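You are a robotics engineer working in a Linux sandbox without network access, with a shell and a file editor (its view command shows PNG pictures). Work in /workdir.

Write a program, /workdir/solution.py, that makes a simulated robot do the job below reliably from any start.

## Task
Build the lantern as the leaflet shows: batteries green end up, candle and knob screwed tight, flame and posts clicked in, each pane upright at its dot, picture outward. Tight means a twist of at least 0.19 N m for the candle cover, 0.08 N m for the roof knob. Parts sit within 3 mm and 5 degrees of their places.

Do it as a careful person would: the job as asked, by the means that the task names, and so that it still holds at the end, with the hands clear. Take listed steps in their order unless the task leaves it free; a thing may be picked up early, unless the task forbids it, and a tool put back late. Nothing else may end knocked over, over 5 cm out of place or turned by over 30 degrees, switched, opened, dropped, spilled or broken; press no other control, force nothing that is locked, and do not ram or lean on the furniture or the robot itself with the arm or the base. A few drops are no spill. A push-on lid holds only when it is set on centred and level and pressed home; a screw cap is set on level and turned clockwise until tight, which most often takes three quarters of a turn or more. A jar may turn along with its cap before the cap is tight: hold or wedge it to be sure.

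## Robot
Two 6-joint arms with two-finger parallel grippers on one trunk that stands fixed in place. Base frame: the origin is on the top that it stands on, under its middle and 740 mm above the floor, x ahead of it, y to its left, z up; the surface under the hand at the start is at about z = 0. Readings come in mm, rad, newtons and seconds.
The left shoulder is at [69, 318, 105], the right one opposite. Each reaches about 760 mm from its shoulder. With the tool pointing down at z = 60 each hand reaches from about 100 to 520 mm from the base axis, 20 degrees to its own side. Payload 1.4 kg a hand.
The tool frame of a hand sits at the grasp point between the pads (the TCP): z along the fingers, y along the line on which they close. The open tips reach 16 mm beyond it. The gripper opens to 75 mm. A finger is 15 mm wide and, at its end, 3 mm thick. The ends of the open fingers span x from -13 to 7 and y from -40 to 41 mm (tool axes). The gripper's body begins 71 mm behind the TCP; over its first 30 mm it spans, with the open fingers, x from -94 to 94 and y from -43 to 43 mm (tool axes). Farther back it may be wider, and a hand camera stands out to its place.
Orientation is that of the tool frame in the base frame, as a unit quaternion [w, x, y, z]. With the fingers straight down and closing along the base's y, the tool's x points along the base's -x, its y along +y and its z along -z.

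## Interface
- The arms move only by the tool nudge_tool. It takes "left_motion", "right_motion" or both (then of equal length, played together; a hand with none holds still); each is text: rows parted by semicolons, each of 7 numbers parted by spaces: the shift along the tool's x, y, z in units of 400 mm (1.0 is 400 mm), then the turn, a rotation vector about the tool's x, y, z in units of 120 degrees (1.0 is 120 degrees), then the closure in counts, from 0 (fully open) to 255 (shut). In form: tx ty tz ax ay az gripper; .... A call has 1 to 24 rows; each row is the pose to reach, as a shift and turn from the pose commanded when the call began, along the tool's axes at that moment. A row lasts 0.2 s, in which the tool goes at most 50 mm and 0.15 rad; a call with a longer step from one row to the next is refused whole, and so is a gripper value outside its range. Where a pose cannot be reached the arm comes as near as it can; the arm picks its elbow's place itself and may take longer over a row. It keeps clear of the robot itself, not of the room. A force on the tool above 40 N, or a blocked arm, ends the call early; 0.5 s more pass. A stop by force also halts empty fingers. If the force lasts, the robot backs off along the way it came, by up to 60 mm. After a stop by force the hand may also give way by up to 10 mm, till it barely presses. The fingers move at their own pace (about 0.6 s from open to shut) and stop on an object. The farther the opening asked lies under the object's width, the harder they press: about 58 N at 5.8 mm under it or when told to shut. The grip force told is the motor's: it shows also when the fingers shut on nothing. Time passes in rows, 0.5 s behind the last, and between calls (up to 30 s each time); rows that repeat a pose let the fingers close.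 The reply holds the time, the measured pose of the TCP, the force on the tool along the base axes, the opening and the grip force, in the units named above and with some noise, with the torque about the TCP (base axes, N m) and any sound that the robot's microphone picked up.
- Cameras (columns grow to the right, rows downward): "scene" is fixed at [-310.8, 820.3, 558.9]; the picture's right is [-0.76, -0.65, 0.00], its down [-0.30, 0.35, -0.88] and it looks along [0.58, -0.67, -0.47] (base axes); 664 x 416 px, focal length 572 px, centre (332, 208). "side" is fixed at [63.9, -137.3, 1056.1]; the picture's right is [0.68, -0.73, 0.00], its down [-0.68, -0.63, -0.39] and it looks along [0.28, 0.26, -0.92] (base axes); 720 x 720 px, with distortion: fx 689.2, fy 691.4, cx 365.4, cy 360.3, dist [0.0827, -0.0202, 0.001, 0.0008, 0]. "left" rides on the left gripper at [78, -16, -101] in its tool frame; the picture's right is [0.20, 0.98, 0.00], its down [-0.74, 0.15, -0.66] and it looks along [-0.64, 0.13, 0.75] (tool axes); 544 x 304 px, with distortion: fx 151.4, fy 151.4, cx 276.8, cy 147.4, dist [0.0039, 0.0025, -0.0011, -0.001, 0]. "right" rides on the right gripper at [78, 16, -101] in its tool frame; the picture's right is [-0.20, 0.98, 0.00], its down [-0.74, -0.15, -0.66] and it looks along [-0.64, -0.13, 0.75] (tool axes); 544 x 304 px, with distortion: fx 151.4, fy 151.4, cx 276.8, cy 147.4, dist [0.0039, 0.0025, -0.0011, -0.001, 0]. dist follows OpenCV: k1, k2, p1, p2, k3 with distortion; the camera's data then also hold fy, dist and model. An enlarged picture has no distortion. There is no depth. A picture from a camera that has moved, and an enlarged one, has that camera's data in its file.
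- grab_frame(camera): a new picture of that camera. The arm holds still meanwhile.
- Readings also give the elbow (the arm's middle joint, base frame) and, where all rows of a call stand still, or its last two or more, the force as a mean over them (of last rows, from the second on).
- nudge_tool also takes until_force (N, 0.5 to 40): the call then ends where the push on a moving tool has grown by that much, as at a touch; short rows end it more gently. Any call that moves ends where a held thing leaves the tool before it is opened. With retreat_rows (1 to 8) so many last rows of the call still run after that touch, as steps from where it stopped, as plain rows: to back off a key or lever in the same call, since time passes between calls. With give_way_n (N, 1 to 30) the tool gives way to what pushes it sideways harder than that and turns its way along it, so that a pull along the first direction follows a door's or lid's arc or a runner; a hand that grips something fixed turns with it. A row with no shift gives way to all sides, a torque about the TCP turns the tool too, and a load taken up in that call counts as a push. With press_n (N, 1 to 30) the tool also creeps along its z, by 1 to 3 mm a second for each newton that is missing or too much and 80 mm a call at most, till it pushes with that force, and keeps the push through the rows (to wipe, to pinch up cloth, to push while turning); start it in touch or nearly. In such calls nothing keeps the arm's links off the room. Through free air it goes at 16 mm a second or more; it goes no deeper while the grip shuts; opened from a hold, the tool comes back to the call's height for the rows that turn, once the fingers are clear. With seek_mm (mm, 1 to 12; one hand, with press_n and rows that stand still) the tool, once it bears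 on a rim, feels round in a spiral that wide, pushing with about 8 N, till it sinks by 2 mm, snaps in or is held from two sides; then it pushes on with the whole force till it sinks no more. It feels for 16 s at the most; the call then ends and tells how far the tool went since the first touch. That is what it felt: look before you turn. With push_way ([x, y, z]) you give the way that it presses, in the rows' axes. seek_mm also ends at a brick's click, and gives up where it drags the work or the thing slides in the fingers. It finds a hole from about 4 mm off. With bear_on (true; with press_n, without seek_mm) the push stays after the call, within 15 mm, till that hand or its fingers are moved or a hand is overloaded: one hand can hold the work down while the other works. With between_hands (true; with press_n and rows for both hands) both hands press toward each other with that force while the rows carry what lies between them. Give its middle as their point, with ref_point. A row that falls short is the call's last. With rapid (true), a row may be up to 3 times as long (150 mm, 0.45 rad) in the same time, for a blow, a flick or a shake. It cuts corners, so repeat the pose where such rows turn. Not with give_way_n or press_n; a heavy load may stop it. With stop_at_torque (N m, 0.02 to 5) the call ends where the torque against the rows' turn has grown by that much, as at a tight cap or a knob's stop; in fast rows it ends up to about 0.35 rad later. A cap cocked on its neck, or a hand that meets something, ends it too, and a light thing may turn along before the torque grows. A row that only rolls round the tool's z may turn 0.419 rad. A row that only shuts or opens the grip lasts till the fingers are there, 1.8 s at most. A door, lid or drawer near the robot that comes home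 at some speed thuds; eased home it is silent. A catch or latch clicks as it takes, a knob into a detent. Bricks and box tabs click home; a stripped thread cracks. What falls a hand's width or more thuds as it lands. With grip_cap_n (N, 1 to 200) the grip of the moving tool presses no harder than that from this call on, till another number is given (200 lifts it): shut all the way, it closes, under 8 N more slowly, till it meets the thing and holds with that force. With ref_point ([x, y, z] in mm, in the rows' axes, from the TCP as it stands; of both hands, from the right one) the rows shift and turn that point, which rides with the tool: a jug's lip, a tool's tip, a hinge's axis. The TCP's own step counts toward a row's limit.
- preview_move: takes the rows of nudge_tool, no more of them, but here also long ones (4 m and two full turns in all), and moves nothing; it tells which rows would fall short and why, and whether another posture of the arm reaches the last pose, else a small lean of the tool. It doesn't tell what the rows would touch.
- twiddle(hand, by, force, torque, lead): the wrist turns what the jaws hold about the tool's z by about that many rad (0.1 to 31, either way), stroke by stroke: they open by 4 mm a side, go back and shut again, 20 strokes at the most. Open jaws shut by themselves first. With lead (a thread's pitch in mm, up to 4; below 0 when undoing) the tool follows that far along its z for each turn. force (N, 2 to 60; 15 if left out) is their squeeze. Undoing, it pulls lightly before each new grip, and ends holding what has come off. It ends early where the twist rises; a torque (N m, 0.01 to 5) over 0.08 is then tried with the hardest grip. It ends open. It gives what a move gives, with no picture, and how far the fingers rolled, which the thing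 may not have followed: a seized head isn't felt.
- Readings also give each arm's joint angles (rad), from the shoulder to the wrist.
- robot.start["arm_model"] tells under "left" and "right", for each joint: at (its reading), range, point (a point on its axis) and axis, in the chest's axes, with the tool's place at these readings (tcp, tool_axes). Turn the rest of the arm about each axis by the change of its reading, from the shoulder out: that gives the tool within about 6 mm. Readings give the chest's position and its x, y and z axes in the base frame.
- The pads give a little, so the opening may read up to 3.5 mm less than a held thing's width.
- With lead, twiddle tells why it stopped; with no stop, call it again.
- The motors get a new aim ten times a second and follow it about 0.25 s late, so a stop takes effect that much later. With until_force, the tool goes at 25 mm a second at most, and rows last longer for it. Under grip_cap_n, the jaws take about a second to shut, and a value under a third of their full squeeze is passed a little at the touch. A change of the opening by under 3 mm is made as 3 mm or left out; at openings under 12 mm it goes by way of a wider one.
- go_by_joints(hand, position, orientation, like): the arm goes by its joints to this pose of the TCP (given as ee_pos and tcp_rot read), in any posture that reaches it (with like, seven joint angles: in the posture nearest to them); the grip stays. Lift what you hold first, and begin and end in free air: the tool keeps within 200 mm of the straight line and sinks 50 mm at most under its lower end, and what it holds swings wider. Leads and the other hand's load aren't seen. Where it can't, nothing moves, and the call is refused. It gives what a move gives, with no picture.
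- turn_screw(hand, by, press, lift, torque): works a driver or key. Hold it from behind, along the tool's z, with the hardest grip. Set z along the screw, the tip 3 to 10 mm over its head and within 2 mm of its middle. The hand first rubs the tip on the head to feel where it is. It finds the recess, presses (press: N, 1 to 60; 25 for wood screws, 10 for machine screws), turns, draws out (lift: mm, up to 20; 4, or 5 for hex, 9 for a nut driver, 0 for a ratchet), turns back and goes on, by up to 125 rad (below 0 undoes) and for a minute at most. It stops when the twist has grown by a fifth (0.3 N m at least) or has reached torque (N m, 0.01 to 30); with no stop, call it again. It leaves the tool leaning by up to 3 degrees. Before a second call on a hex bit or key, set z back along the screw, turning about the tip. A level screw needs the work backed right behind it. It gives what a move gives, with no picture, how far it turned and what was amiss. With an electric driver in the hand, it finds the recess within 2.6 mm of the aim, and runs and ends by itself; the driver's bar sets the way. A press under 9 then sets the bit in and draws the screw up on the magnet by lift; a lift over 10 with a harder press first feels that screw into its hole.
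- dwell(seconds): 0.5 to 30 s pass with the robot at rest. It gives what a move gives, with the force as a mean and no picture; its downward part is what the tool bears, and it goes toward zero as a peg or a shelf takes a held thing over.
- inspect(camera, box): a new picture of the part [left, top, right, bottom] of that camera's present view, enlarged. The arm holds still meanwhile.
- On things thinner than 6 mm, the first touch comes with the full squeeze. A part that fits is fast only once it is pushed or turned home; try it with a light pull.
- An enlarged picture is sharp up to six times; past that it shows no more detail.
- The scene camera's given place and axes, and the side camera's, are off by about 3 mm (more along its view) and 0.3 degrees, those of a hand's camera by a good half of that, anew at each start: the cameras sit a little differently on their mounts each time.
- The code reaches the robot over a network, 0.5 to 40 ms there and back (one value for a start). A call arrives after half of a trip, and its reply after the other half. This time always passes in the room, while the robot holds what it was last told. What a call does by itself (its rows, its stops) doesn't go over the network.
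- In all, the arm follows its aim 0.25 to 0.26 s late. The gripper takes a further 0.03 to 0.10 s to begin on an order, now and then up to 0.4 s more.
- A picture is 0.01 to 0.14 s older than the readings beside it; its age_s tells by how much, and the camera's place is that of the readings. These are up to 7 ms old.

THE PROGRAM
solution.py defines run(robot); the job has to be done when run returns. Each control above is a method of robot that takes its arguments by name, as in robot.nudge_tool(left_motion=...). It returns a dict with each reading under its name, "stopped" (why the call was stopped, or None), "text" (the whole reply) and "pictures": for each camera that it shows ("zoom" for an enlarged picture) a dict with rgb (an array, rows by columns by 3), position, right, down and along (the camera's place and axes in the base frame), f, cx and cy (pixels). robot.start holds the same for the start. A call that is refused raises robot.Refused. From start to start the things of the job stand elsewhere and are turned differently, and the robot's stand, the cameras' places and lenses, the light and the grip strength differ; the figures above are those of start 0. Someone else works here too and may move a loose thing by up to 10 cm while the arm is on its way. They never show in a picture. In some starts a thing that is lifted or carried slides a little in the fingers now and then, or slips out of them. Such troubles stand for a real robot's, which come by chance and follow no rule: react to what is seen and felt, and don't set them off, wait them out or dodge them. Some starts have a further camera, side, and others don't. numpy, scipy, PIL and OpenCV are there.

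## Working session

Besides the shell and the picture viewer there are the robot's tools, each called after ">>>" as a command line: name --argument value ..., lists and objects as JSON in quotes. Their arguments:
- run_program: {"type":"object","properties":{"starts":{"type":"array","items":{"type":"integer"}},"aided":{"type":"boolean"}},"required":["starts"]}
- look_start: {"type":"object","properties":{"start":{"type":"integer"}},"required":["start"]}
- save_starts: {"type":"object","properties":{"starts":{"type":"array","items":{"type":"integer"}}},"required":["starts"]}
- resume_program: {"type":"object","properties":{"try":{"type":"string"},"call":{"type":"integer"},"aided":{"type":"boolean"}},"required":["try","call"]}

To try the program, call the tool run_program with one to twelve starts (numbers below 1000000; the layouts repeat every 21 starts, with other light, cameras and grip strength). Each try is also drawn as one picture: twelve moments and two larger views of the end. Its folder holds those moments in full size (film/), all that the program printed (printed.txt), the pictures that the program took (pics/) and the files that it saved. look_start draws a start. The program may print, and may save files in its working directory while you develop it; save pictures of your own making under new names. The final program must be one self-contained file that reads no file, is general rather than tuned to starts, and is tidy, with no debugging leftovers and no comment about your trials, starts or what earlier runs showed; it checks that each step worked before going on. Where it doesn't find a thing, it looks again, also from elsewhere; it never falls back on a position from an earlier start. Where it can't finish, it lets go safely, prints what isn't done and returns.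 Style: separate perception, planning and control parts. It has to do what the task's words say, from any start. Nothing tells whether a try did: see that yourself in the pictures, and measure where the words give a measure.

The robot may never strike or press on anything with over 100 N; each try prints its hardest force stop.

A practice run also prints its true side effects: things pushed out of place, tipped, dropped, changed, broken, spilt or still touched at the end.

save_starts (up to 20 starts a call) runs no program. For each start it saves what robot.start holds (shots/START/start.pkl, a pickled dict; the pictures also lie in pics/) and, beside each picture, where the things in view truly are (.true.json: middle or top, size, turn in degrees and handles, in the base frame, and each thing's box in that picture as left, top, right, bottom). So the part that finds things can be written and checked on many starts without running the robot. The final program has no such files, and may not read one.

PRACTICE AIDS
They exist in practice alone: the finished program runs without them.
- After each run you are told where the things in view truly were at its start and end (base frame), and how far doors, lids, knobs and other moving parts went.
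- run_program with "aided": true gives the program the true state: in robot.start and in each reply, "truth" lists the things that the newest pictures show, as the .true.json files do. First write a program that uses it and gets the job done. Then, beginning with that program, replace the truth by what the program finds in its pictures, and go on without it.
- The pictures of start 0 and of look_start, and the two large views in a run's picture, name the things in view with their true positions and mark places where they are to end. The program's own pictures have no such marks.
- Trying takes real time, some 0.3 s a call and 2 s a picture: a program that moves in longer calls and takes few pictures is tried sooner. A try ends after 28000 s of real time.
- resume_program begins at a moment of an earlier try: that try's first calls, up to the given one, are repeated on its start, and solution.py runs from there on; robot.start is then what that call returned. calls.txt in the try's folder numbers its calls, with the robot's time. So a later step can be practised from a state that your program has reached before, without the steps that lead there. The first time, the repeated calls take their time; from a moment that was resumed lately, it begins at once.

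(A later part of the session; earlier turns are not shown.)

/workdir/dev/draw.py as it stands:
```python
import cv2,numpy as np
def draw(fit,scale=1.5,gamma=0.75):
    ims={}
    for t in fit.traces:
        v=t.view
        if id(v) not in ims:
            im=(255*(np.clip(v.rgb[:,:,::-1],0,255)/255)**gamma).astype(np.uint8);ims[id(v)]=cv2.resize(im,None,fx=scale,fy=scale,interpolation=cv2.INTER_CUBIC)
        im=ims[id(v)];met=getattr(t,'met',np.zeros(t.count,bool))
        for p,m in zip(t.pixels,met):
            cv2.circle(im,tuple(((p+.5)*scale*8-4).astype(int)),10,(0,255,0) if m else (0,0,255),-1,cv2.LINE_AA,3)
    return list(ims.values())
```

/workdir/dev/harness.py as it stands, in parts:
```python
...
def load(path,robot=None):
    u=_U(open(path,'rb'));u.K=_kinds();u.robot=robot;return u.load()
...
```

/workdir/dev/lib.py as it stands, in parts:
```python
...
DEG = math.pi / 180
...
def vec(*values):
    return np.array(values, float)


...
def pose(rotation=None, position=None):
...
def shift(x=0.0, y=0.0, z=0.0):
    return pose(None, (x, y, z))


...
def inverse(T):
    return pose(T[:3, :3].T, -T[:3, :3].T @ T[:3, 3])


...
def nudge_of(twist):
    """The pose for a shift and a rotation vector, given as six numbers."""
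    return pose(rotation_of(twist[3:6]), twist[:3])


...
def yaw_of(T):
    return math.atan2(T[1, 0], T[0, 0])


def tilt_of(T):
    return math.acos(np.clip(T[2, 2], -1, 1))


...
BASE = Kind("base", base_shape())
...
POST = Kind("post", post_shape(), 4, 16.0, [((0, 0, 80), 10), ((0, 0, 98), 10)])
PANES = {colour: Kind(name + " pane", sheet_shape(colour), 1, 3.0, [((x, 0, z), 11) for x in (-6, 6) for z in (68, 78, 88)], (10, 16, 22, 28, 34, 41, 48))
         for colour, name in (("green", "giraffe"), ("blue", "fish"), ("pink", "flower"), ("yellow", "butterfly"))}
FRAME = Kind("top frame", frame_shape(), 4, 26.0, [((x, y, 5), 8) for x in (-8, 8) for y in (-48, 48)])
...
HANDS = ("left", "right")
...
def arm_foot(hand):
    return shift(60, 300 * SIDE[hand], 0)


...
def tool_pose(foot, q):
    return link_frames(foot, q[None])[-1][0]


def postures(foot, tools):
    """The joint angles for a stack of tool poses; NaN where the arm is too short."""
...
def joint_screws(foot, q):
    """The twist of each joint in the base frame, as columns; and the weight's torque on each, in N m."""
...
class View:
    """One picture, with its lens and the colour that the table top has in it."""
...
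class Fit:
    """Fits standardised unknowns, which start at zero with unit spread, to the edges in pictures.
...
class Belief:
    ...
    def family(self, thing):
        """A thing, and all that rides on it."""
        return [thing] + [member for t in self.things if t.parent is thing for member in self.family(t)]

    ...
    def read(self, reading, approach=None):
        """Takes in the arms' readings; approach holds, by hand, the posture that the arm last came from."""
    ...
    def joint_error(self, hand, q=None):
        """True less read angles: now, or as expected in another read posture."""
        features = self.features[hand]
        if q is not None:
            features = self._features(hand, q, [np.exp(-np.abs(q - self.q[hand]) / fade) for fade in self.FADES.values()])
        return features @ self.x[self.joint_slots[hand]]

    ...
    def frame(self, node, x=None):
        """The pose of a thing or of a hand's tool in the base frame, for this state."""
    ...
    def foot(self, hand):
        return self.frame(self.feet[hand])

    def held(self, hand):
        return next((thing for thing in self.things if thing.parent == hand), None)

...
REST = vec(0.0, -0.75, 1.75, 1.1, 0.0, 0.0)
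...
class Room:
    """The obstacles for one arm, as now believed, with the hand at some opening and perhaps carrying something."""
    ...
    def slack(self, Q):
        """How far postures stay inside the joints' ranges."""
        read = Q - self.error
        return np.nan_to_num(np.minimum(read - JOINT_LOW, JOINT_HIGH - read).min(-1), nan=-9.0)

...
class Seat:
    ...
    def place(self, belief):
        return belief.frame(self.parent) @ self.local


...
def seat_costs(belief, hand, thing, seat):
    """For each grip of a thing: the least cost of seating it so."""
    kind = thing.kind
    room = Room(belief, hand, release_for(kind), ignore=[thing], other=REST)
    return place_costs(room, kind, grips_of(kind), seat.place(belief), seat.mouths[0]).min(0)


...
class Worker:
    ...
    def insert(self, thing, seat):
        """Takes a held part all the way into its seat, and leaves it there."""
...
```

```bash
cd /workdir && grep -n '^===' runs/034_start140/log.txt | tail -5; awk '/^=== .*butterfly/{f=1} f' runs/034_start140/log.txt | cut -c1-170 | grep -v 'nudge_tool' | head -90
```

```text
915:=== t623 c718 real962 cpu58 flower pane
984:=== t683 c776 real1048 cpu61 butterfly pane
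1039:=== t713 c817 real1094 cpu64 top frame
1171:=== CP 916 t770 real1244 cpu69 trouble
1234:=== END t810 c962 real1343 cpu72
=== t683 c776 real1048 cpu61 butterfly pane
     plan top frame [('pick', 0.2)] ['right' '32']
  v0779_328 right f304 top frame:0.97 n [115] chi 1.1
  v0781_329 right f316 top frame:0.96 n [112] chi 0.3
  v0783_330 right f337 top frame:0.93 n [107] chi 0.3
  v0785_331 right f350 top frame:0.95 n [105] chi 0.8
  v0788_332 right f353 top frame:0.92 n [96] chi 0.8
  v0790_333 right f234 top frame:0.88 post:0.65 post:0.75 post:0.87 n [121, 0, 20, 32, 0, 30] chi 0.4
     jolted post 0.5294117647058824 0.7941176470588235
  v0792_334 left f471 top frame:0.94 post:0.78 post:0.87 post:0.85 post:0.79 n [127, 0, 37, 30, 14, 34] chi 19.9
     jolted post 0.17647058823529413 0.7777777777777778
  v0794_335 right f234 top frame:0.93 post:0.80 post:0.78 post:0.82 n [121, 0, 11, 17, 0, 12] chi 1.4
     jolted post 0.36363636363636365 0.7666666666666667
  v0795_336 left f508 top frame:0.96 post:0.83 post:0.60 post:1.00 post:0.77 n [127, 0, 32, 10, 10, 33] chi 8.0
     aim [3.1  6.31]
     jolted post 0.1111111111111111 0.6666666666666666
  v0797_337 right f247 top frame:0.93 post:0.67 post:0.61 post:0.89 n [121, 1, 9, 16, 0, 9] chi 1.3
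  v0798_338 left f514 top frame:0.97 post:0.52 post:0.40 post:1.00 post:0.35 n [127, 0, 25, 10, 10, 17] chi 2.1
     aim [4.75 3.04]
  v0800_339 right f225 top frame:0.90 post:0.67 post:0.56 post:0.60 n [121, 0, 9, 16, 0, 10] chi 1.0
     jolted post 0.21428571428571427 0.6923076923076923
  v0801_340 left f507 top frame:0.96 post:0.88 post:0.67 post:0.90 post:0.69 n [127, 0, 16, 9, 11, 14] chi 1.5
     aim [2.53 2.47]
  v0803_341 right f242 top frame:0.93 post:0.40 post:0.27 post:0.70 n [121, 1, 10, 16, 1, 10] chi 1.2
  v0804_342 left f514 top frame:0.97 post:0.79 post:0.56 post:1.00 post:0.67 n [127, 0, 19, 9, 9, 18] chi 1.1
     aim [1.93 3.62]
  v0806_343 right f239 top frame:0.90 post:0.89 n [121, 2, 2, 9, 0, 0] chi 2.8
  v0807_344 left f496 top frame:0.93 post:1.00 post:0.91 n [127, 0, 9, 0, 11, 5] chi 1.9
     down 0 [ 0.67 -6.7 ]
  v0811_345 right f239 top frame:0.86 post:0.89 n [121, 2, 2, 9, 0, 0] chi 0.1
  v0812_346 left f496 top frame:0.91 post:1.00 post:1.00 n [127, 0, 9, 0, 11, 5] chi 1.6
     push 3 [0.45 0.83] False
  v0816_347 right f280 top frame:0.91 n [115, 0, 0, 2, 0, 0] chi 0.4
  v0817_348 left f496 top frame:0.96 post:1.00 post:0.73 n [135, 0, 9, 0, 11, 5] chi 2.5
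     DONE top frame [0.54 0.42]
=== t713 c817 real1094 cpu64 top frame
     plan roof [('pick', 0.7)] ['right' '42']
  v0820_349 right f256 roof:0.92 n [76] chi 4.2
  v0822_350 right f243 roof:0.96 n [79] chi 1.6
  v0824_351 right f236 roof:0.69 n [88] chi 0.7
  v0826_352 right f228 roof:0.65 n [88] chi 0.6
  v0829_353 right f229 roof:0.83 n [77] chi 0.5
  v0831_354 right f231 roof:0.73 n [77, 5, 0] chi 0.8
  v0833_355 left f259 roof:0.53 top frame:0.31 n [42, 51, 0] chi 4.6
  v0834_356 scene f3396 roof:0.92 top frame:0.78 n [12, 18, 0] chi 0.9
  v0835_357 side f4822 roof:1.00 top frame:0.53 n [23, 15, 0] chi 4.0
  v0837_358 right f233 roof:0.79 n [77, 6, 0] chi 0.3
  v0838_359 left f266 roof:0.23 top frame:0.31 n [56, 35, 0] chi 4.8
     aim [2.21 2.58]
  v0840_360 right f232 roof:0.74 n [77, 5, 0] chi 0.2
     jolted roof 0.43333333333333335 0.8928571428571429
  v0841_361 left f268 roof:0.89 top frame:0.11 n [60, 35, 0] chi 2.6
     aim [5.81 2.1 ]
  v0843_362 right f224 roof:0.73 n [77, 1, 0] chi 3.7
  v0844_363 left f261 roof:0.88 top frame:0.18 n [49, 51, 0] chi 1.0
     aim [1.6  8.64]
     jolted roof 0.6363636363636364 0.8051948051948052
  v0846_364 right f224 roof:0.81 n [77, 3, 0] chi 1.5
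  v0847_365 left f268 roof:0.75 top frame:0.04 n [60, 24, 0] chi 8.5
     aim [4.54 2.3 ]
  v0849_366 right f237 roof:0.86 n [77, 7, 0] chi 0.5
  v0850_367 left f276 roof:0.74 top frame:0.29 n [62, 14, 0] chi 3.5
     down 0 [ 1.11 -1.2 ]
  v0852_368 right f241 roof:0.78 n [77, 2, 0] chi 0.2
  v0853_369 left f286 roof:0.81 top frame:1.00 n [63, 13, 0] chi 10.3
     down 4 [ 6.04 -3.94]
  v0855_370 right f227 roof:0.81 n [77, 4, 0] chi 0.7
  v0856_371 left f255 roof:0.73 top frame:0.28 n [64, 46, 0] chi 4.5
     aim [1.46 5.56]
  v0858_372 right f231 roof:0.82 n [77, 6, 0] chi 0.4
  v0859_373 left f262 roof:0.78 top frame:0.41 n [64, 32, 0] chi 1.0
     aim [1.38 2.42]
  v0861_374 right f234 roof:0.88 n [77, 7, 0] chi 1.2
  v0862_375 left f264 roof:0.84 top frame:0.65 n [63, 20, 0] chi 1.4
     down 0 [2.37 0.13]
  v0864_376 right f229 roof:0.86 n [77, 5, 0] chi 0.2
  v0865_377 left f254 roof:0.75 top frame:0.51 n [64, 35, 0] chi 0.5
     aim [1.7  4.32]
  v0867_378 right f226 roof:0.90 n [77, 4, 0] chi 0.0
  v0868_379 left f252 roof:0.81 top frame:0.49 n [64, 35, 0] chi 0.3
     aim [0.16 5.16]
  v0870_380 right f234 roof:0.86 n [77, 4, 0] chi 0.0
  v0871_381 left f254 roof:0.80 top frame:0.45 n [61, 31, 0] chi 0.6
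     down 0 [4.6  3.23]
  v0873_382 right f227 roof:0.79 n [77, 5, 0] chi 0.1
  v0874_383 left f252 roof:0.78 top frame:0.54 n [64, 35, 0] chi 1.8
     aim [0.84 4.37]
  v0876_384 right f235 roof:0.82 n [77, 4, 0] chi 0.1
  v0877_385 left f252 roof:0.77 top frame:0.45 n [61, 31, 0] chi 3.4
     down 0 [3.61 3.23]
```

```bash
cd /workdir && python3 -c "
import cv2,numpy as np
fs=['0790_333','0792_334','0794_335','0795_336','0833_355','0841_361']
ims=[cv2.resize(cv2.imread(f'runs/034_start140/dbg/{f}.jpg'),(800,448)) for f in fs]
cv2.imwrite('view/a.jpg',np.vstack([np.hstack(ims[i:i+2]) for i in (0,2,4)]))
"; grep -n 'c789\|c790\|c791\|c792 \|c793\|c832\|c830' runs/034_start140/log.txt | cut -c1-220
```

```text
998:  c789 t695.8 nudge_tool right rows13  pos [264.9, 146.1, 167.8] F [1.0, 1.4, 0.0] M [0.0, -0.01, 0.02] w 25.1 53.6  
1000:  c791 t698.2 nudge_tool left rows8  pos [179.4, 285.3, 251.0] F [-0.1, 0.8, 3.3] M [0.01, 0.05, 0.08] w 12.2 0.1  
1003:  c793 t699.3 nudge_tool right rows2  pos [270.7, 145.6, 160.4] F [0.6, 0.9, 0.1] M [0.0, -0.01, -0.03] w 25.1 53.4  
1053:  c830 t726.4 nudge_tool right rows12  pos [223.7, 165.4, 216.3] F [2.9, 9.1, 3.7] M [-0.09, 0.04, 0.12] w 33.7 53.6  
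1055:  c832 t730.9 nudge_tool left rows18  pos [68.9, 189.7, 211.0] F [1.5, 1.3, 1.3] M [0.09, -0.02, -0.09] w 12.2 0.0  
```

View /workdir/view/a.jpg

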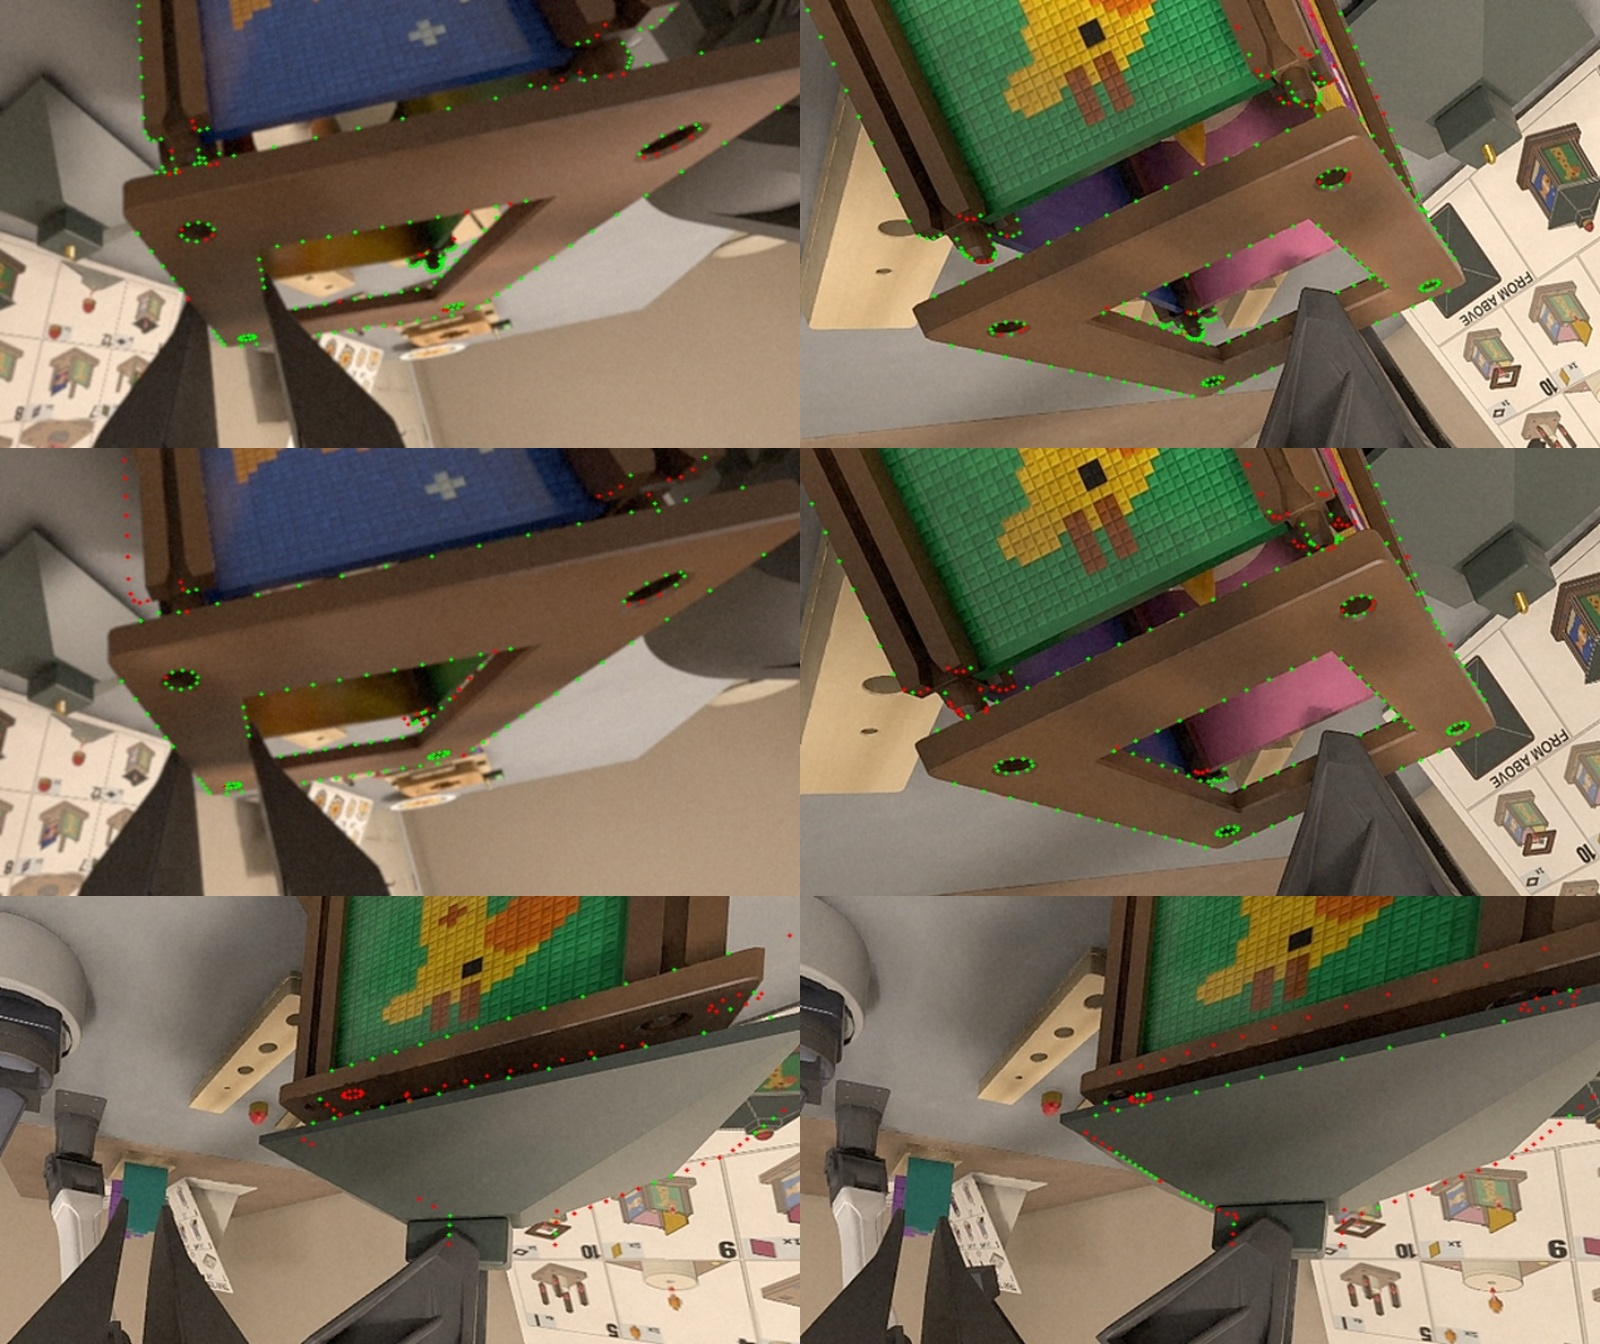

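```bash
cd /workdir && cat > /tmp/w/chi.py <<'E'
import re,glob,numpy as np
rows=[]
for f in sorted(glob.glob('/workdir/runs/03[2-4]_start*/log.txt')):
    last={};fresh={};jolt=''
    for l in open(f):
        m=re.match(r'\s+c(\d+) t\S+ nudge_tool (\w+) rows(\d+).*pos (\[.*?\])',l)
        if m: last[m[2]]=m[4];fresh[m[2]]=int(m[3])>=6 or fresh.get(m[2],False)
        if 'jolted' in l: jolt=l.split()[1]
        m=re.match(r'\s+v(\S+) (left|right) f(\d+) (.*) n (\[.*\]) chi (\S+)',l)
        if m:
            rows.append((float(m[6]),f.split('/')[3],m[1],m[2],fresh.get(m[2]),last.get(m[2]),m[4],jolt));fresh[m[2]]=False;jolt=''
c=np.array([r[0] for r in rows if r[4]]);print(len(c),np.percentile(c,[50,90,97,99]))
for r in sorted([r for r in rows if r[4] and (r[0]>17 or r[7])],key=lambda r:r[1:3]): print(*r)
E
python3 /tmp/w/chi.py | cut -c1-170
```

```text
2039 [0.7   2.5   4.986 7.386]
21.8 033_start135 0771_320 left True [166.7, -145.5, 234.6] giraffe pane:0.81 post:0.93 post:0.90 post:0.80 post:0.91 giraffe
19.9 033_start141 0630_273 left True [136.3, 43.2, 166.7] giraffe pane:0.91 base:1.00 post:0.94 post:1.00 post:0.91 post:0.79 
9.7 033_start146 0450_170 left True [446.3, 411.1, 166.4] post:0.70 post
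2.7 034_start130 0728_316 left True [261.0, -121.8, 190.9] fish pane:0.93 base:1.00 post:0.95 post:0.88 post:0.96 post:0.87 fish
30.4 034_start132 0615_253 right True [233.0, 74.1, 197.4] giraffe pane:0.99 post:0.85 post:1.00 post:0.89 
10.5 034_start136 0645_256 right True [133.0, -187.2, 178.4] fish pane:0.94 base:0.88 post:0.76 post:0.85 post:0.88 fish
3.2 034_start136 0653_261 left True [141.3, -39.1, 184.2] fish pane:0.94 base:1.00 post:0.93 post:0.79 post:0.88 post:0.95 fish
9.3 034_start137 0903_387 left True [476.9, 49.0, 106.1] roof:0.86 roof
3.4 034_start138 0337_117 left True [359.5, 37.6, 58.0] flame:0.96 flame
0.2 034_start139 1241_511 left True [222.8, 205.2, 220.6] knob:0.84 roof:0.73 knob
19.9 034_start140 0792_334 left True [179.4, 285.3, 251.0] top frame:0.94 post:0.78 post:0.87 post:0.85 post:0.79 post
3.7 034_start140 0922_413 left True [52.8, 152.1, 220.1] roof:0.96 top frame:0.32 base:0.56 roof
3.7 034_start140 0930_418 right True [219.9, 163.2, 205.8] roof:0.88 roof
3.5 034_start155 0409_160 right True [182.4, -408.9, 19.1] flame:0.72 flame
0.2 034_start155 0604_248 left True [181.2, -131.8, 123.1] post:0.71 base:0.99 post
1.1 034_start155 0645_269 left True [222.3, -213.6, 131.8] post:0.62 base:0.36 base
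```

```bash
cd /workdir && ls runs/034_start140/ | head -20; ls runs/034_start140/pics | tail -3; cat runs/034_start140/pics/$(ls runs/034_start140/pics | grep json | tail -1) | head -c 600; echo; sed -n '788,796p' runs/034_start140/calls.txt | cut -c1-200; grep 'left f' runs/034_start140/log.txt | sed -n '/v06[0-9][0-9]/,/v0845/p' | cut -c1-120 | awk 'NR%3==0' | tail -32
```

```text
calls.txt
cp
dbg
film
film.png
log.txt
pics
printed.txt
solution.py
998_zoom.png
999_zoom.json
999_zoom.png
{"position": [4.9, 269.1, 239.6], "right": [0.8651, 0.4092, -0.2904], "down": [0.3066, 0.027, 0.9515], "along": [0.3971, -0.912, -0.1021], "f": 262.6, "cx": 90.7, "cy": 203.7, "age_s": 0.026}
788 692.6 s inspect
789 695.8 s nudge_tool
790 695.8 s inspect
791 698.2 s nudge_tool
792 698.2 s inspect
793 699.3 s nudge_tool
794 699.4 s inspect
795 699.5 s inspect
796 701.0 s nudge_tool
  v0632_256 left f234 fish pane:0.96 post:0.91 post:0.79 post:0.94 n [53, 6, 32, 24, 0, 47] chi 0.3
  v0641_262 left f239 fish pane:1.00 post:0.67 post:0.98 post:0.95 post:0.96 n [31, 6, 18, 43, 22, 45] chi 0.4
  v0652_268 left f233 base:1.00 post:0.97 post:1.00 post:0.97 n [1, 27, 3, 62, 14, 39] chi 1.3
  v0663_273 left f421 post:0.90 n [62] chi 0.1
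  v0673_276 left f350 base:1.00 n [52] chi 0.0
  v0681_280 left f344 flower pane:0.96 n [50] chi 1.3
  v0688_283 left f228 flower pane:0.96 post:0.94 post:0.93 n [55, 1, 32, 30, 5, 0] chi 0.6
  v0698_289 left f226 flower pane:0.98 post:0.97 post:0.71 post:0.89 n [50, 2, 31, 17, 19, 0] chi 0.1
  v0707_295 left f227 flower pane:0.80 post:0.79 post:0.93 post:1.00 n [10, 2, 29, 2, 54, 13] chi 0.5
  v0721_301 left f441 post:0.90 n [62] chi 2.0
  v0727_304 left f316 post:0.94 n [65] chi 0.3
  v0740_308 left f403 butterfly pane:0.93 n [45] chi 0.1
  v0747_311 left f217 butterfly pane:0.96 n [52] chi 0.4
  v0756_316 left f234 butterfly pane:0.91 post:0.90 post:0.95 post:0.93 n [46, 2, 0, 31, 19, 28] chi 0.2
  v0765_322 left f234 post:0.86 post:1.00 n [7, 3, 3, 29, 0, 43] chi 1.0
  v0792_334 left f471 top frame:0.94 post:0.78 post:0.87 post:0.85 post:0.79 n [127, 0, 37, 30, 14, 34] chi 19.9
  v0801_340 left f507 top frame:0.96 post:0.88 post:0.67 post:0.90 post:0.69 n [127, 0, 16, 9, 11, 14] chi 1.5
  v0812_346 left f496 top frame:0.91 post:1.00 post:1.00 n [127, 0, 9, 0, 11, 5] chi 1.6
  v0838_359 left f266 roof:0.23 top frame:0.31 n [56, 35, 0] chi 4.8
  v0847_365 left f268 roof:0.75 top frame:0.04 n [60, 24, 0] chi 8.5
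  v0856_371 left f255 roof:0.73 top frame:0.28 n [64, 46, 0] chi 4.5
  v0865_377 left f254 roof:0.75 top frame:0.51 n [64, 35, 0] chi 0.5
  v0874_383 left f252 roof:0.78 top frame:0.54 n [64, 35, 0] chi 1.8
  v0883_389 left f254 roof:0.85 top frame:0.42 n [61, 31, 0] chi 2.4
  v0892_395 left f252 roof:0.85 top frame:0.40 n [62, 45, 0] chi 0.7
  v0901_401 left f265 roof:0.91 top frame:1.00 n [64, 13, 0] chi 1.6
  v0910_407 left f258 roof:0.83 top frame:0.46 n [65, 28, 0] chi 1.5
  v0922_413 left f251 roof:0.96 top frame:0.32 base:0.56 n [49, 34, 10] chi 3.7
  v0931_419 left f275 roof:0.85 top frame:1.00 n [60, 10, 6] chi 0.6
  v0940_425 left f255 roof:0.76 top frame:0.65 n [59, 23, 6] chi 1.5
  v0949_431 left f258 roof:0.78 top frame:0.64 n [51, 22, 6] chi 0.7
  v0958_437 left f267 roof:0.77 top frame:0.91 n [47, 11, 6] chi 5.4
```

```bash
mkdir -p /tmp/w && cd /tmp/w && cat > /workdir/dev/pics.py <<'E'
"""dev: the pictures of a run, by call number"""
import glob,json,re,cv2,numpy as np
def zooms(run):
    d=f'/workdir/runs/{run}'
    calls=[int(l.split()[0]) for l in open(d+'/calls.txt') if l.split()[-1]=='inspect']
    files=sorted(glob.glob(d+'/pics/*_zoom.json'),key=lambda p:int(p.split('/')[-1].split('_')[0]))
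    return dict(zip(calls,files))
def picture(path):
    p=json.load(open(path));p['rgb']=cv2.imread(path[:-5]+'.png')[...,::-1];return p
E
cat > e140.py <<'E'
import sys;sys.path.insert(0,'/workdir/dev')
from lib import *
import lib,harness as H,pics,re
lib.trace=lambda *a:0
from draw import draw
np.set_printoptions(precision=3,suppress=True,linewidth=200)
run='034_start140';Z=pics.zooms(run)
b,seat=H.load(f'/workdir/runs/{run}/cp/916.pkl')
base=[t for t in b.things if t.kind is BASE][0];B=b.frame(base);print(B[:3,3],yaw_of(B)/DEG)
print('errors',{h:b.joint_error(h) for h in HANDS})
views=[(int(m[1]),m[2]) for l in open(f'/workdir/runs/{run}/log.txt') for m in [re.match(r'\s+v(\d+)_\d+ (left|right) f',l)] if m]
parts=[t for t in b.family(base) if t.kind in (BASE,POST,FRAME) or t.kind in PANES.values()]
for c,h in views:
    if c in (688,721,727,756,765,775,792,795,812,833,838,790,794,816):
        v=View(h,pics.picture(Z[c]));v.grey=np.log(np.array([150,145,143.])+8)
        cam=b.cameras[h];tool=v.told@inverse(cam.local);q=postures(arm_foot(h),tool)[0]
        E=tool_pose(b.foot(h),q+b.x[b.joint_slots[h]][:6])@cam.local@nudge_of(b.x[cam.slot])
        use=[t for t in parts if t.kind is not FRAME or c>810]
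        S=vec(8,8,8,.05,.05,.05)
        def places(u): return [inverse(E@nudge_of(u*S))@b.frame(t) for t in use]
        def screens(u):
            P=places(u);return [([(P[j],o.kind.shape.solids,.4) for j,o in enumerate(use) if o is not t],(np.zeros((0,3)),np.zeros(0))) for t in use]
        f=Fit([(v,t.kind.shape) for t in use],places,screens,6)
        Et=E@nudge_of(f.x*S);qt=postures(b.foot(h),Et@inverse(cam.local@nudge_of(b.x[cam.slot])))[0]
        print(c,h,'q',q.round(2),'err',qt-q,'sup',round(np.dot(f.support,f.counts)/sum(f.counts),2),sum(f.counts))
        cv2.imwrite(f'/workdir/view/e{c}.jpg',draw(f,1.3)[0])
E
OMP_NUM_THREADS=1 python3 e140.py
```

```text
[223.023 172.613   0.013] -121.71325474890976
errors {'left': array([ 0.005, -0.002, -0.01 , -0.029, -0.015,  0.065]), 'right': array([ 0.011,  0.005,  0.003, -0.012,  0.035, -0.004])}
688 left q [-0.39 -0.53  1.84  1.3  -0.02 -0.14] err [-0.148  0.033 -0.026 -0.046 -0.131  0.095] sup 0.28 146
721 left q [-0.39 -0.48  2.02  1.43  0.   -0.13] err [ 0.024 -0.04  -0.053  0.005 -0.016  0.105] sup 0.25 169
727 left q [-0.39 -0.51  2.27  1.22  0.01 -0.13] err [ 0.048  0.004  0.014 -0.055  0.004  0.148] sup 0.28 177
756 left q [-0.34 -0.43  1.87  1.26  0.11  0.1 ] err [-0.027 -0.014  0.015 -0.053 -0.036  0.044] sup 0.5 205
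765 left q [-0.35 -0.5   2.25  0.96  0.12  0.11] err [ 0.001  0.002 -0.004 -0.034 -0.009  0.077] sup 0.68 178
775 left q [-0.35 -0.49  2.09  1.1   0.11  0.1 ] err [-0.003  0.008 -0.009 -0.03  -0.012  0.075] sup 0.77 124
790 right q [1.13 0.55 1.   1.04 0.01 0.11] err [ 0.004  0.163 -0.231  0.14   0.029  0.001] sup 0.36 236
792 left q [-0.02 -1.08  2.01  1.3   0.26  0.78] err [ 1.241  0.245 -0.128  0.758  0.725  1.423] sup 0.64 217
794 right q [1.12 0.55 1.02 1.01 0.01 0.1 ] err [ 0.008  0.163 -0.231  0.142  0.026  0.001] sup 0.26 233
795 left q [-0.01 -1.08  2.01  1.3   0.27  0.79] err [ 0.741  0.099 -0.081  0.261  0.539  0.67 ] sup 0.43 212
812 left q [-0.01 -1.08  2.01  1.3   0.27  0.79] err [ 1.424  0.292 -0.097  0.969  0.701  1.767] sup 0.81 175
816 right q [1.13 0.61 0.84 1.14 0.   0.1 ] err [ 0.02   0.021 -0.016 -0.002  0.057  0.011] sup 0.83 129
833 left q [-1.74 -1.08  2.11  1.31 -0.21 -0.18] err [-0.682  0.098 -0.129  0.225 -0.564 -0.404] sup 0.19 115
838 left q [-1.74 -1.08  2.11  1.31 -0.21 -0.18] err [-0.127  0.049 -0.115  0.011 -0.188  0.012] sup 0.27 121
```

```bash
cd /tmp/w && sed -i "s/print(c,h,'q',q.round(2),'err',qt-q,/print(c,h,'q',q.round(2),'cam',(f.x*S*vec(1,1,1,57,57,57)).round(1),/; s/if c in (688.*):/if c in (765,775,792,795,812,833,838,816,922,940):/" e140.py && OMP_NUM_THREADS=1 python3 e140.py; grep -n 'c79[0-9] \|c83[0-2] ' /workdir/runs/034_start140/log.txt | cut -c1-250; cd /workdir;  python3 -c "
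import cv2,numpy as np
ims=[cv2.resize(cv2.imread(f'view/e{f}.jpg'),(800,448)) for f in (792,812,833,940)]
cv2.imwrite('view/a.jpg',np.vstack([np.hstack(ims[i:i+2]) for i in (0,2)]))
"
```

```text
[223.023 172.613   0.013] -121.71325474890976
errors {'left': array([ 0.005, -0.002, -0.01 , -0.029, -0.015,  0.065]), 'right': array([ 0.011,  0.005,  0.003, -0.012,  0.035, -0.004])}
765 left q [-0.35 -0.5   2.25  0.96  0.12  0.11] cam [ 1.3 -2.5 -1.8  0.6 -0.3  0.1] sup 0.68 178
775 left q [-0.35 -0.49  2.09  1.1   0.11  0.1 ] cam [ 0.7 -1.6 -1.5  0.9 -0.4  0.2] sup 0.77 124
792 left q [-0.02 -1.08  2.01  1.3   0.26  0.78] cam [ 3.4 -3.  -7.  -0.5 -0.3 -0.3] sup 0.64 217
795 left q [-0.01 -1.08  2.01  1.3   0.27  0.79] cam [ 3.2 -1.6 -3.7 -0.1 -0.3 -0.1] sup 0.43 212
812 left q [-0.01 -1.08  2.01  1.3   0.27  0.79] cam [ 2.3 -5.7 -7.9 -0.9 -0.3 -0. ] sup 0.81 175
816 right q [1.13 0.61 0.84 1.14 0.   0.1 ] cam [ 4.2 -0.9 -1.   0.3 -1.  -0.4] sup 0.83 129
833 left q [-1.74 -1.08  2.11  1.31 -0.21 -0.18] cam [ 5.4 11.7 -0.8 -4.3 -0.9  5.2] sup 0.19 115
838 left q [-1.74 -1.08  2.11  1.31 -0.21 -0.18] cam [ 4.7 19.2  2.6 -3.3  1.9  3.2] sup 0.27 121
922 left q [-1.72 -0.92  2.07  1.22 -0.2  -0.41] cam [-0.9  1.2 -0.5 -5.7  0.8  7.3] sup 0.31 118
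940 left q [-1.73 -0.92  2.07  1.22 -0.21 -0.43] cam [16.  -5.2 -4.2  2.7 -1.2 -3.8] sup 0.26 146
1000:  c791 t698.2 nudge_tool left rows8  pos [179.4, 285.3, 251.0] F [-0.1, 0.8, 3.3] M [0.01, 0.05, 0.08] w 12.2 0.1  
1003:  c793 t699.3 nudge_tool right rows2  pos [270.7, 145.6, 160.4] F [0.6, 0.9, 0.1] M [0.0, -0.01, -0.03] w 25.1 53.4  
1009:  c796 t701.0 nudge_tool right rows3  pos [268.8, 145.1, 157.0] F [-3.8, -8.9, -4.8] M [0.05, -0.03, -0.04] w 25.1 54.0  
1014:  c799 t702.7 nudge_tool right rows3  pos [265.3, 147.7, 156.8] F [-0.6, -1.5, -0.7] M [0.0, 0.0, 0.01] w 25.1 54.4  
1053:  c830 t726.4 nudge_tool right rows12  pos [223.7, 165.4, 216.3] F [2.9, 9.1, 3.7] M [-0.09, 0.04, 0.12] w 33.7 53.6  
1055:  c832 t730.9 nudge_tool left rows18  pos [68.9, 189.7, 211.0] F [1.5, 1.3, 1.3] M [0.09, -0.02, -0.09] w 12.2 0.0  
```

View /workdir/view/a.jpg

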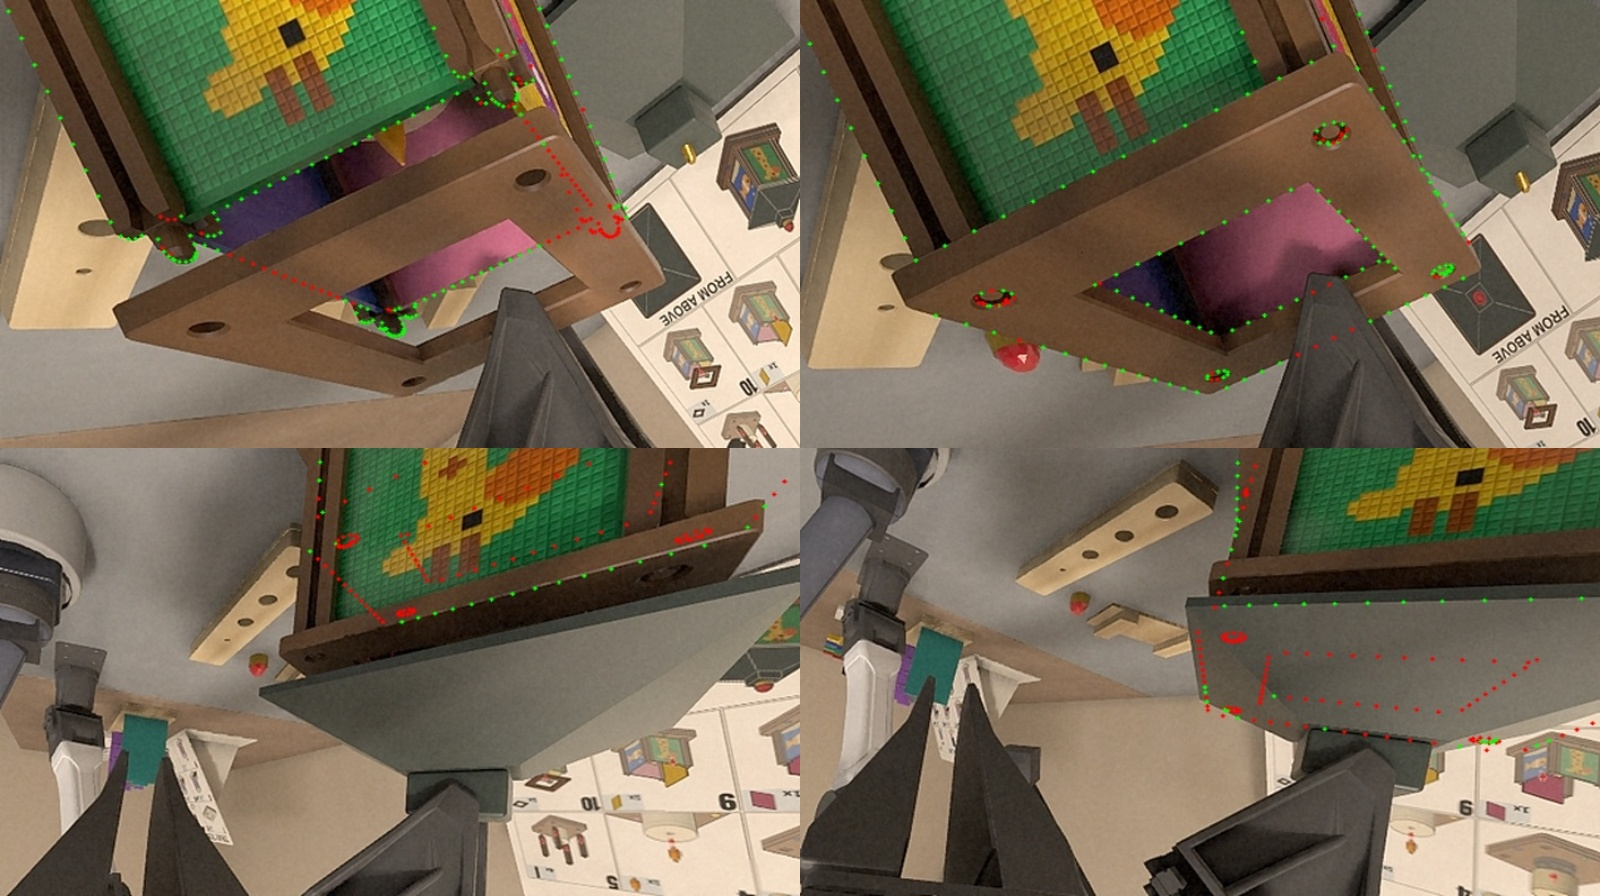

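```bash
cd /tmp/w && cat > chi2.py <<'E'
import sys;sys.path.insert(0,'/workdir/dev')
from lib import *
import lib,harness as H,pics,re,glob,json
np.set_printoptions(precision=2,suppress=True,linewidth=200)
b,seat=H.load(f'/workdir/runs/034_start140/cp/916.pkl')
rows=[]
for d in sorted(glob.glob('/workdir/runs/03[2-4]_start*')):
    run=d.split('/')[-1];Z=pics.zooms(run);last={}
    for l in open(d+'/log.txt'):
        m=re.match(r'\s+v(\d+)_\d+ (left|right) f(\d+) (.*) n (\[.*\]) chi (\S+)',l)
        if m and int(m[1]) in Z and 'finger' not in m[4] and m[4]:
            p=json.load(open(Z[int(m[1])]));h=m[2]
            told=pose(Rotation.from_matrix(np.column_stack([p['right'],p['down'],p['along']])).as_matrix(),p['position'])
            q=postures(arm_foot(h),told@inverse(b.cameras[h].local))[0]
            if np.isnan(q).any(): continue
            if h not in last or np.abs(last[h]-q).max()>.3: rows.append((float(m[6]),*q,*joint_screws(arm_foot(h),q)[1],int(run[-3:]),int(m[1])))
            last[h]=q
R=np.array(rows);print(len(R))
for k,name in [(2,'q1'),(8,'t1'),(9,'t2'),(10,'t3'),(11,'t4'),(5,'q4'),(6,'q5')]:
    e=np.percentile(R[:,k],[0,1,3,8,20,50,80,92,97,100]);print(name)
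    print('  ',' | '.join(f'{a:.2f}: n{s.sum()} {R[s,0].mean():.1f}/{R[s,0].max():.0f}' for a,c in zip(e,e[1:]) for s in [(R[:,k]>=a)&(R[:,k]<=c)]))
print(R[np.argsort(R[:,2])[:14]])
E
OMP_NUM_THREADS=1 python3 chi2.py
```

```text
1409
q1
   -1.08: n15 5.8/20 | -0.92: n28 3.5/17 | -0.70: n70 1.7/20 | -0.50: n169 1.1/9 | -0.34: n423 1.0/7 | -0.08: n423 1.3/30 | 0.21: n169 1.4/10 | 0.50: n70 1.1/9 | 0.69: n43 1.4/8
t1
   -13.69: n15 2.4/8 | -12.09: n28 0.8/2 | -11.11: n70 1.1/9 | -9.48: n169 1.4/10 | -6.99: n423 1.3/30 | -4.38: n423 1.1/13 | -2.13: n169 1.1/20 | -0.55: n70 1.4/7 | 0.43: n43 4.3/20
t2
   -6.30: n15 2.9/7 | -5.99: n28 2.6/5 | -5.81: n70 1.7/8 | -5.58: n169 1.8/30 | -5.34: n423 1.2/10 | -5.08: n423 1.0/13 | -4.90: n169 1.1/8 | -4.85: n70 1.0/5 | -4.79: n43 2.7/20
t3
   -1.36: n15 2.1/7 | -1.28: n28 3.5/20 | -1.05: n70 2.8/17 | -0.82: n169 1.7/30 | -0.62: n423 1.2/13 | -0.36: n423 1.2/9 | -0.20: n169 0.7/5 | -0.02: n70 0.9/3 | 0.08: n43 1.6/8
t4
   -0.62: n15 3.4/8 | -0.42: n28 2.6/9 | -0.32: n70 1.8/30 | -0.28: n169 1.6/8 | -0.20: n423 1.4/17 | -0.01: n423 1.0/20 | 0.16: n169 1.1/20 | 0.24: n70 1.2/6 | 0.30: n43 1.7/7
q4
   -1.28: n15 3.5/8 | -1.15: n28 2.8/9 | -0.71: n70 2.0/30 | -0.52: n169 1.5/9 | -0.40: n423 1.3/17 | -0.01: n423 0.9/20 | 0.33: n169 1.1/20 | 0.45: n70 1.5/6 | 0.62: n43 1.9/7
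q5
   -2.00: n15 1.0/3 | -1.92: n28 2.9/20 | -1.51: n70 1.7/8 | -1.15: n169 1.4/30 | -0.99: n423 1.3/13 | 0.02: n423 1.3/20 | 0.92: n169 0.9/6 | 1.13: n70 1.5/8 | 1.52: n43 1.3/8
[[  4.6   -1.74  -1.08   2.11   1.31  -0.21  -0.18   0.     3.53  -4.47  -0.96  -0.09   0.   140.   833.  ]
 [ 19.9   -0.02  -1.08   2.01   1.3    0.26   0.78   0.     3.79  -4.2   -1.06   0.08   0.02 140.   792.  ]
 [ 10.5    0.69  -1.04   2.25   1.2   -0.15   0.36   0.     2.82  -4.97  -0.88  -0.08   0.01 136.   645.  ]
 [  3.4    0.91  -1.03   2.35   1.27  -0.03   0.47   0.     2.72  -5.05  -0.69  -0.03   0.01 135.   450.  ]
 [  0.9    0.35  -1.02   2.83   0.56   1.34   0.78   0.     2.18  -5.56  -0.61   0.45   0.   148.   351.  ]
 [  5.7    0.35  -1.     2.37   0.93   0.36   0.86   0.     2.16  -5.47  -0.99   0.13   0.02 139.   203.  ]
 [  4.7   -0.27  -1.     2.28   0.85  -0.06   0.32   0.     2.2   -5.42  -1.14  -0.03   0.01 146.   380.  ]
 [  1.3    0.37  -1.     2.37   0.94   0.37   0.87   0.     2.15  -5.46  -0.97   0.14   0.02 139.   406.  ]
 [  1.3    0.6   -1.     2.5    1.04  -0.34   0.45   0.     2.16  -5.44  -0.72  -0.19   0.02 155.   555.  ]
 [  2.9   -1.03  -0.99   2.39   1.1    0.04  -1.19   0.     2.19  -5.36  -0.8    0.05  -0.02 136.   257.  ]
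 [  6.4   -1.02  -0.98   2.39   1.09   0.04  -1.18   0.     2.13  -5.37  -0.8    0.05  -0.02 136.   146.  ]
 [  0.6   -0.38  -0.95   2.56   1.16   0.66  -1.14   0.     2.1   -5.28  -0.43   0.4   -0.02 136.   840.  ]
 [  6.3   -0.39  -0.95   2.56   1.15   0.65  -1.15   0.     2.07  -5.29  -0.44   0.39  -0.02 136.   767.  ]
 [  1.7    1.05  -0.94   2.68   0.86  -0.21  -1.67   0.     1.68  -5.65  -0.71  -0.09  -0.02 130.   631.  ]]
```

```bash
cd /tmp/w && cat > d155.py <<'E'
import sys;sys.path.insert(0,'/workdir/dev')
from lib import *
import lib,harness as H
np.set_printoptions(precision=2,suppress=True,linewidth=200)
b,seat=H.load('/workdir/runs/034_start155/cp/754.pkl')
t=b.held('left') or b.held('right');h=t.parent;print(h,t.kind.name,seat.place(b)[:3,3],'tilt',180-tilt_of(inverse(t.local))/DEG)
room=Room(b,h,12,ignore=[t],other=REST)
for z in (0,56,112,124):
    Q=postures(room.foot,seat.place(b)@shift(0,0,z)@inverse(t.local));print(z,Q,room.slack(Q))
print(seat_costs(b,h,t,seat).reshape(2,6,-1))
E
OMP_NUM_THREADS=1 python3 d155.py; /workdir/dev/ls runs/034_start155 400 | tail -8; cd /workdir;  dev/ls runs/034_start155 400 | tail -5
```

```text
left fish pane [ 198.61 -146.79   24.02] tilt 29.24543045691121
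0 [[-1.23  0.49  1.31  0.88  0.23  0.35]] [0.67]
56 [[-1.23  0.53  1.03  1.12  0.23  0.35]] [0.42]
112 [[-1.22  0.72  0.45  1.5   0.23  0.35]] [0.04]
124 [[-1.22   nan   nan   nan  0.23  0.35]] [-9.]
[[[  inf   inf   inf   inf   inf   inf   inf]
  [  inf   inf   inf 38.9    inf   inf   inf]
  [  inf   inf   inf   inf 28.7    inf   inf]
  [  inf   inf   inf  3.95   inf   inf   inf]
  [  inf   inf   inf   inf  0.85 31.33   inf]
  [  inf   inf   inf   inf  0.38  1.98   inf]]

 [[  inf   inf   inf   inf   inf   inf   inf]
  [  inf   inf   inf   inf   inf   inf   inf]
  [  inf   inf   inf   inf   inf   inf   inf]
  [  inf   inf   inf   inf   inf   inf   inf]
  [  inf   inf   inf   inf   inf   inf   inf]
  [  inf   inf   inf   inf   inf   inf   inf]]]

 TROUBLE fish pane Trouble('the fish pane cannot reach its seat in this grip')approach:2403 < insert:2484 < advance:2828 < complete:2798=== CP 754 t629 trouble
 TROUBLE fish pane Trouble('the fish pane cannot reach its seat in this grip')approach:2403 < insert:2484 < advance:2828 < complete:2798=== CP 754 t629 trouble
 TROUBLE fish pane Trouble('the fish pane cannot reach its seat in this grip')approach:2403 < insert:2484 < advance:2828 < complete:2798=== CP 754 t629 trouble
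 TROUBLE fish pane Trouble('the fish pane cannot reach its seat in this grip')=== END t643 c764
ls: cannot access '/workdir/runs/runs/034_start155*': No such file or directory
grep: /log.txt: No such file or directory
```

```bash
cd /tmp/w && cat > v.py <<'E'
import sys;sys.path.insert(0,'/workdir/dev')
import pics,cv2,numpy as np,re
run='034_start129';Z=pics.zooms(run)
L=open(f'/workdir/runs/{run}/log.txt').read()
cs=[]
for name in ('fish pane','flower pane','butterfly pane'):
    i=L.index('plan '+name);m=re.findall(r'v(\d+)_\d+ \w+ f\d+ '+name,L[i:]);cs+=[int(m[0]),int(m[4])]
ims=[cv2.resize(cv2.imread(Z[c][:-5]+'.png'),(760,425)) for c in cs]
cv2.imwrite('/workdir/view/a.jpg',np.vstack([np.hstack(ims[i:i+2]) for i in (2,4)]))
E
python3 v.py
```

```text
(no output)
```

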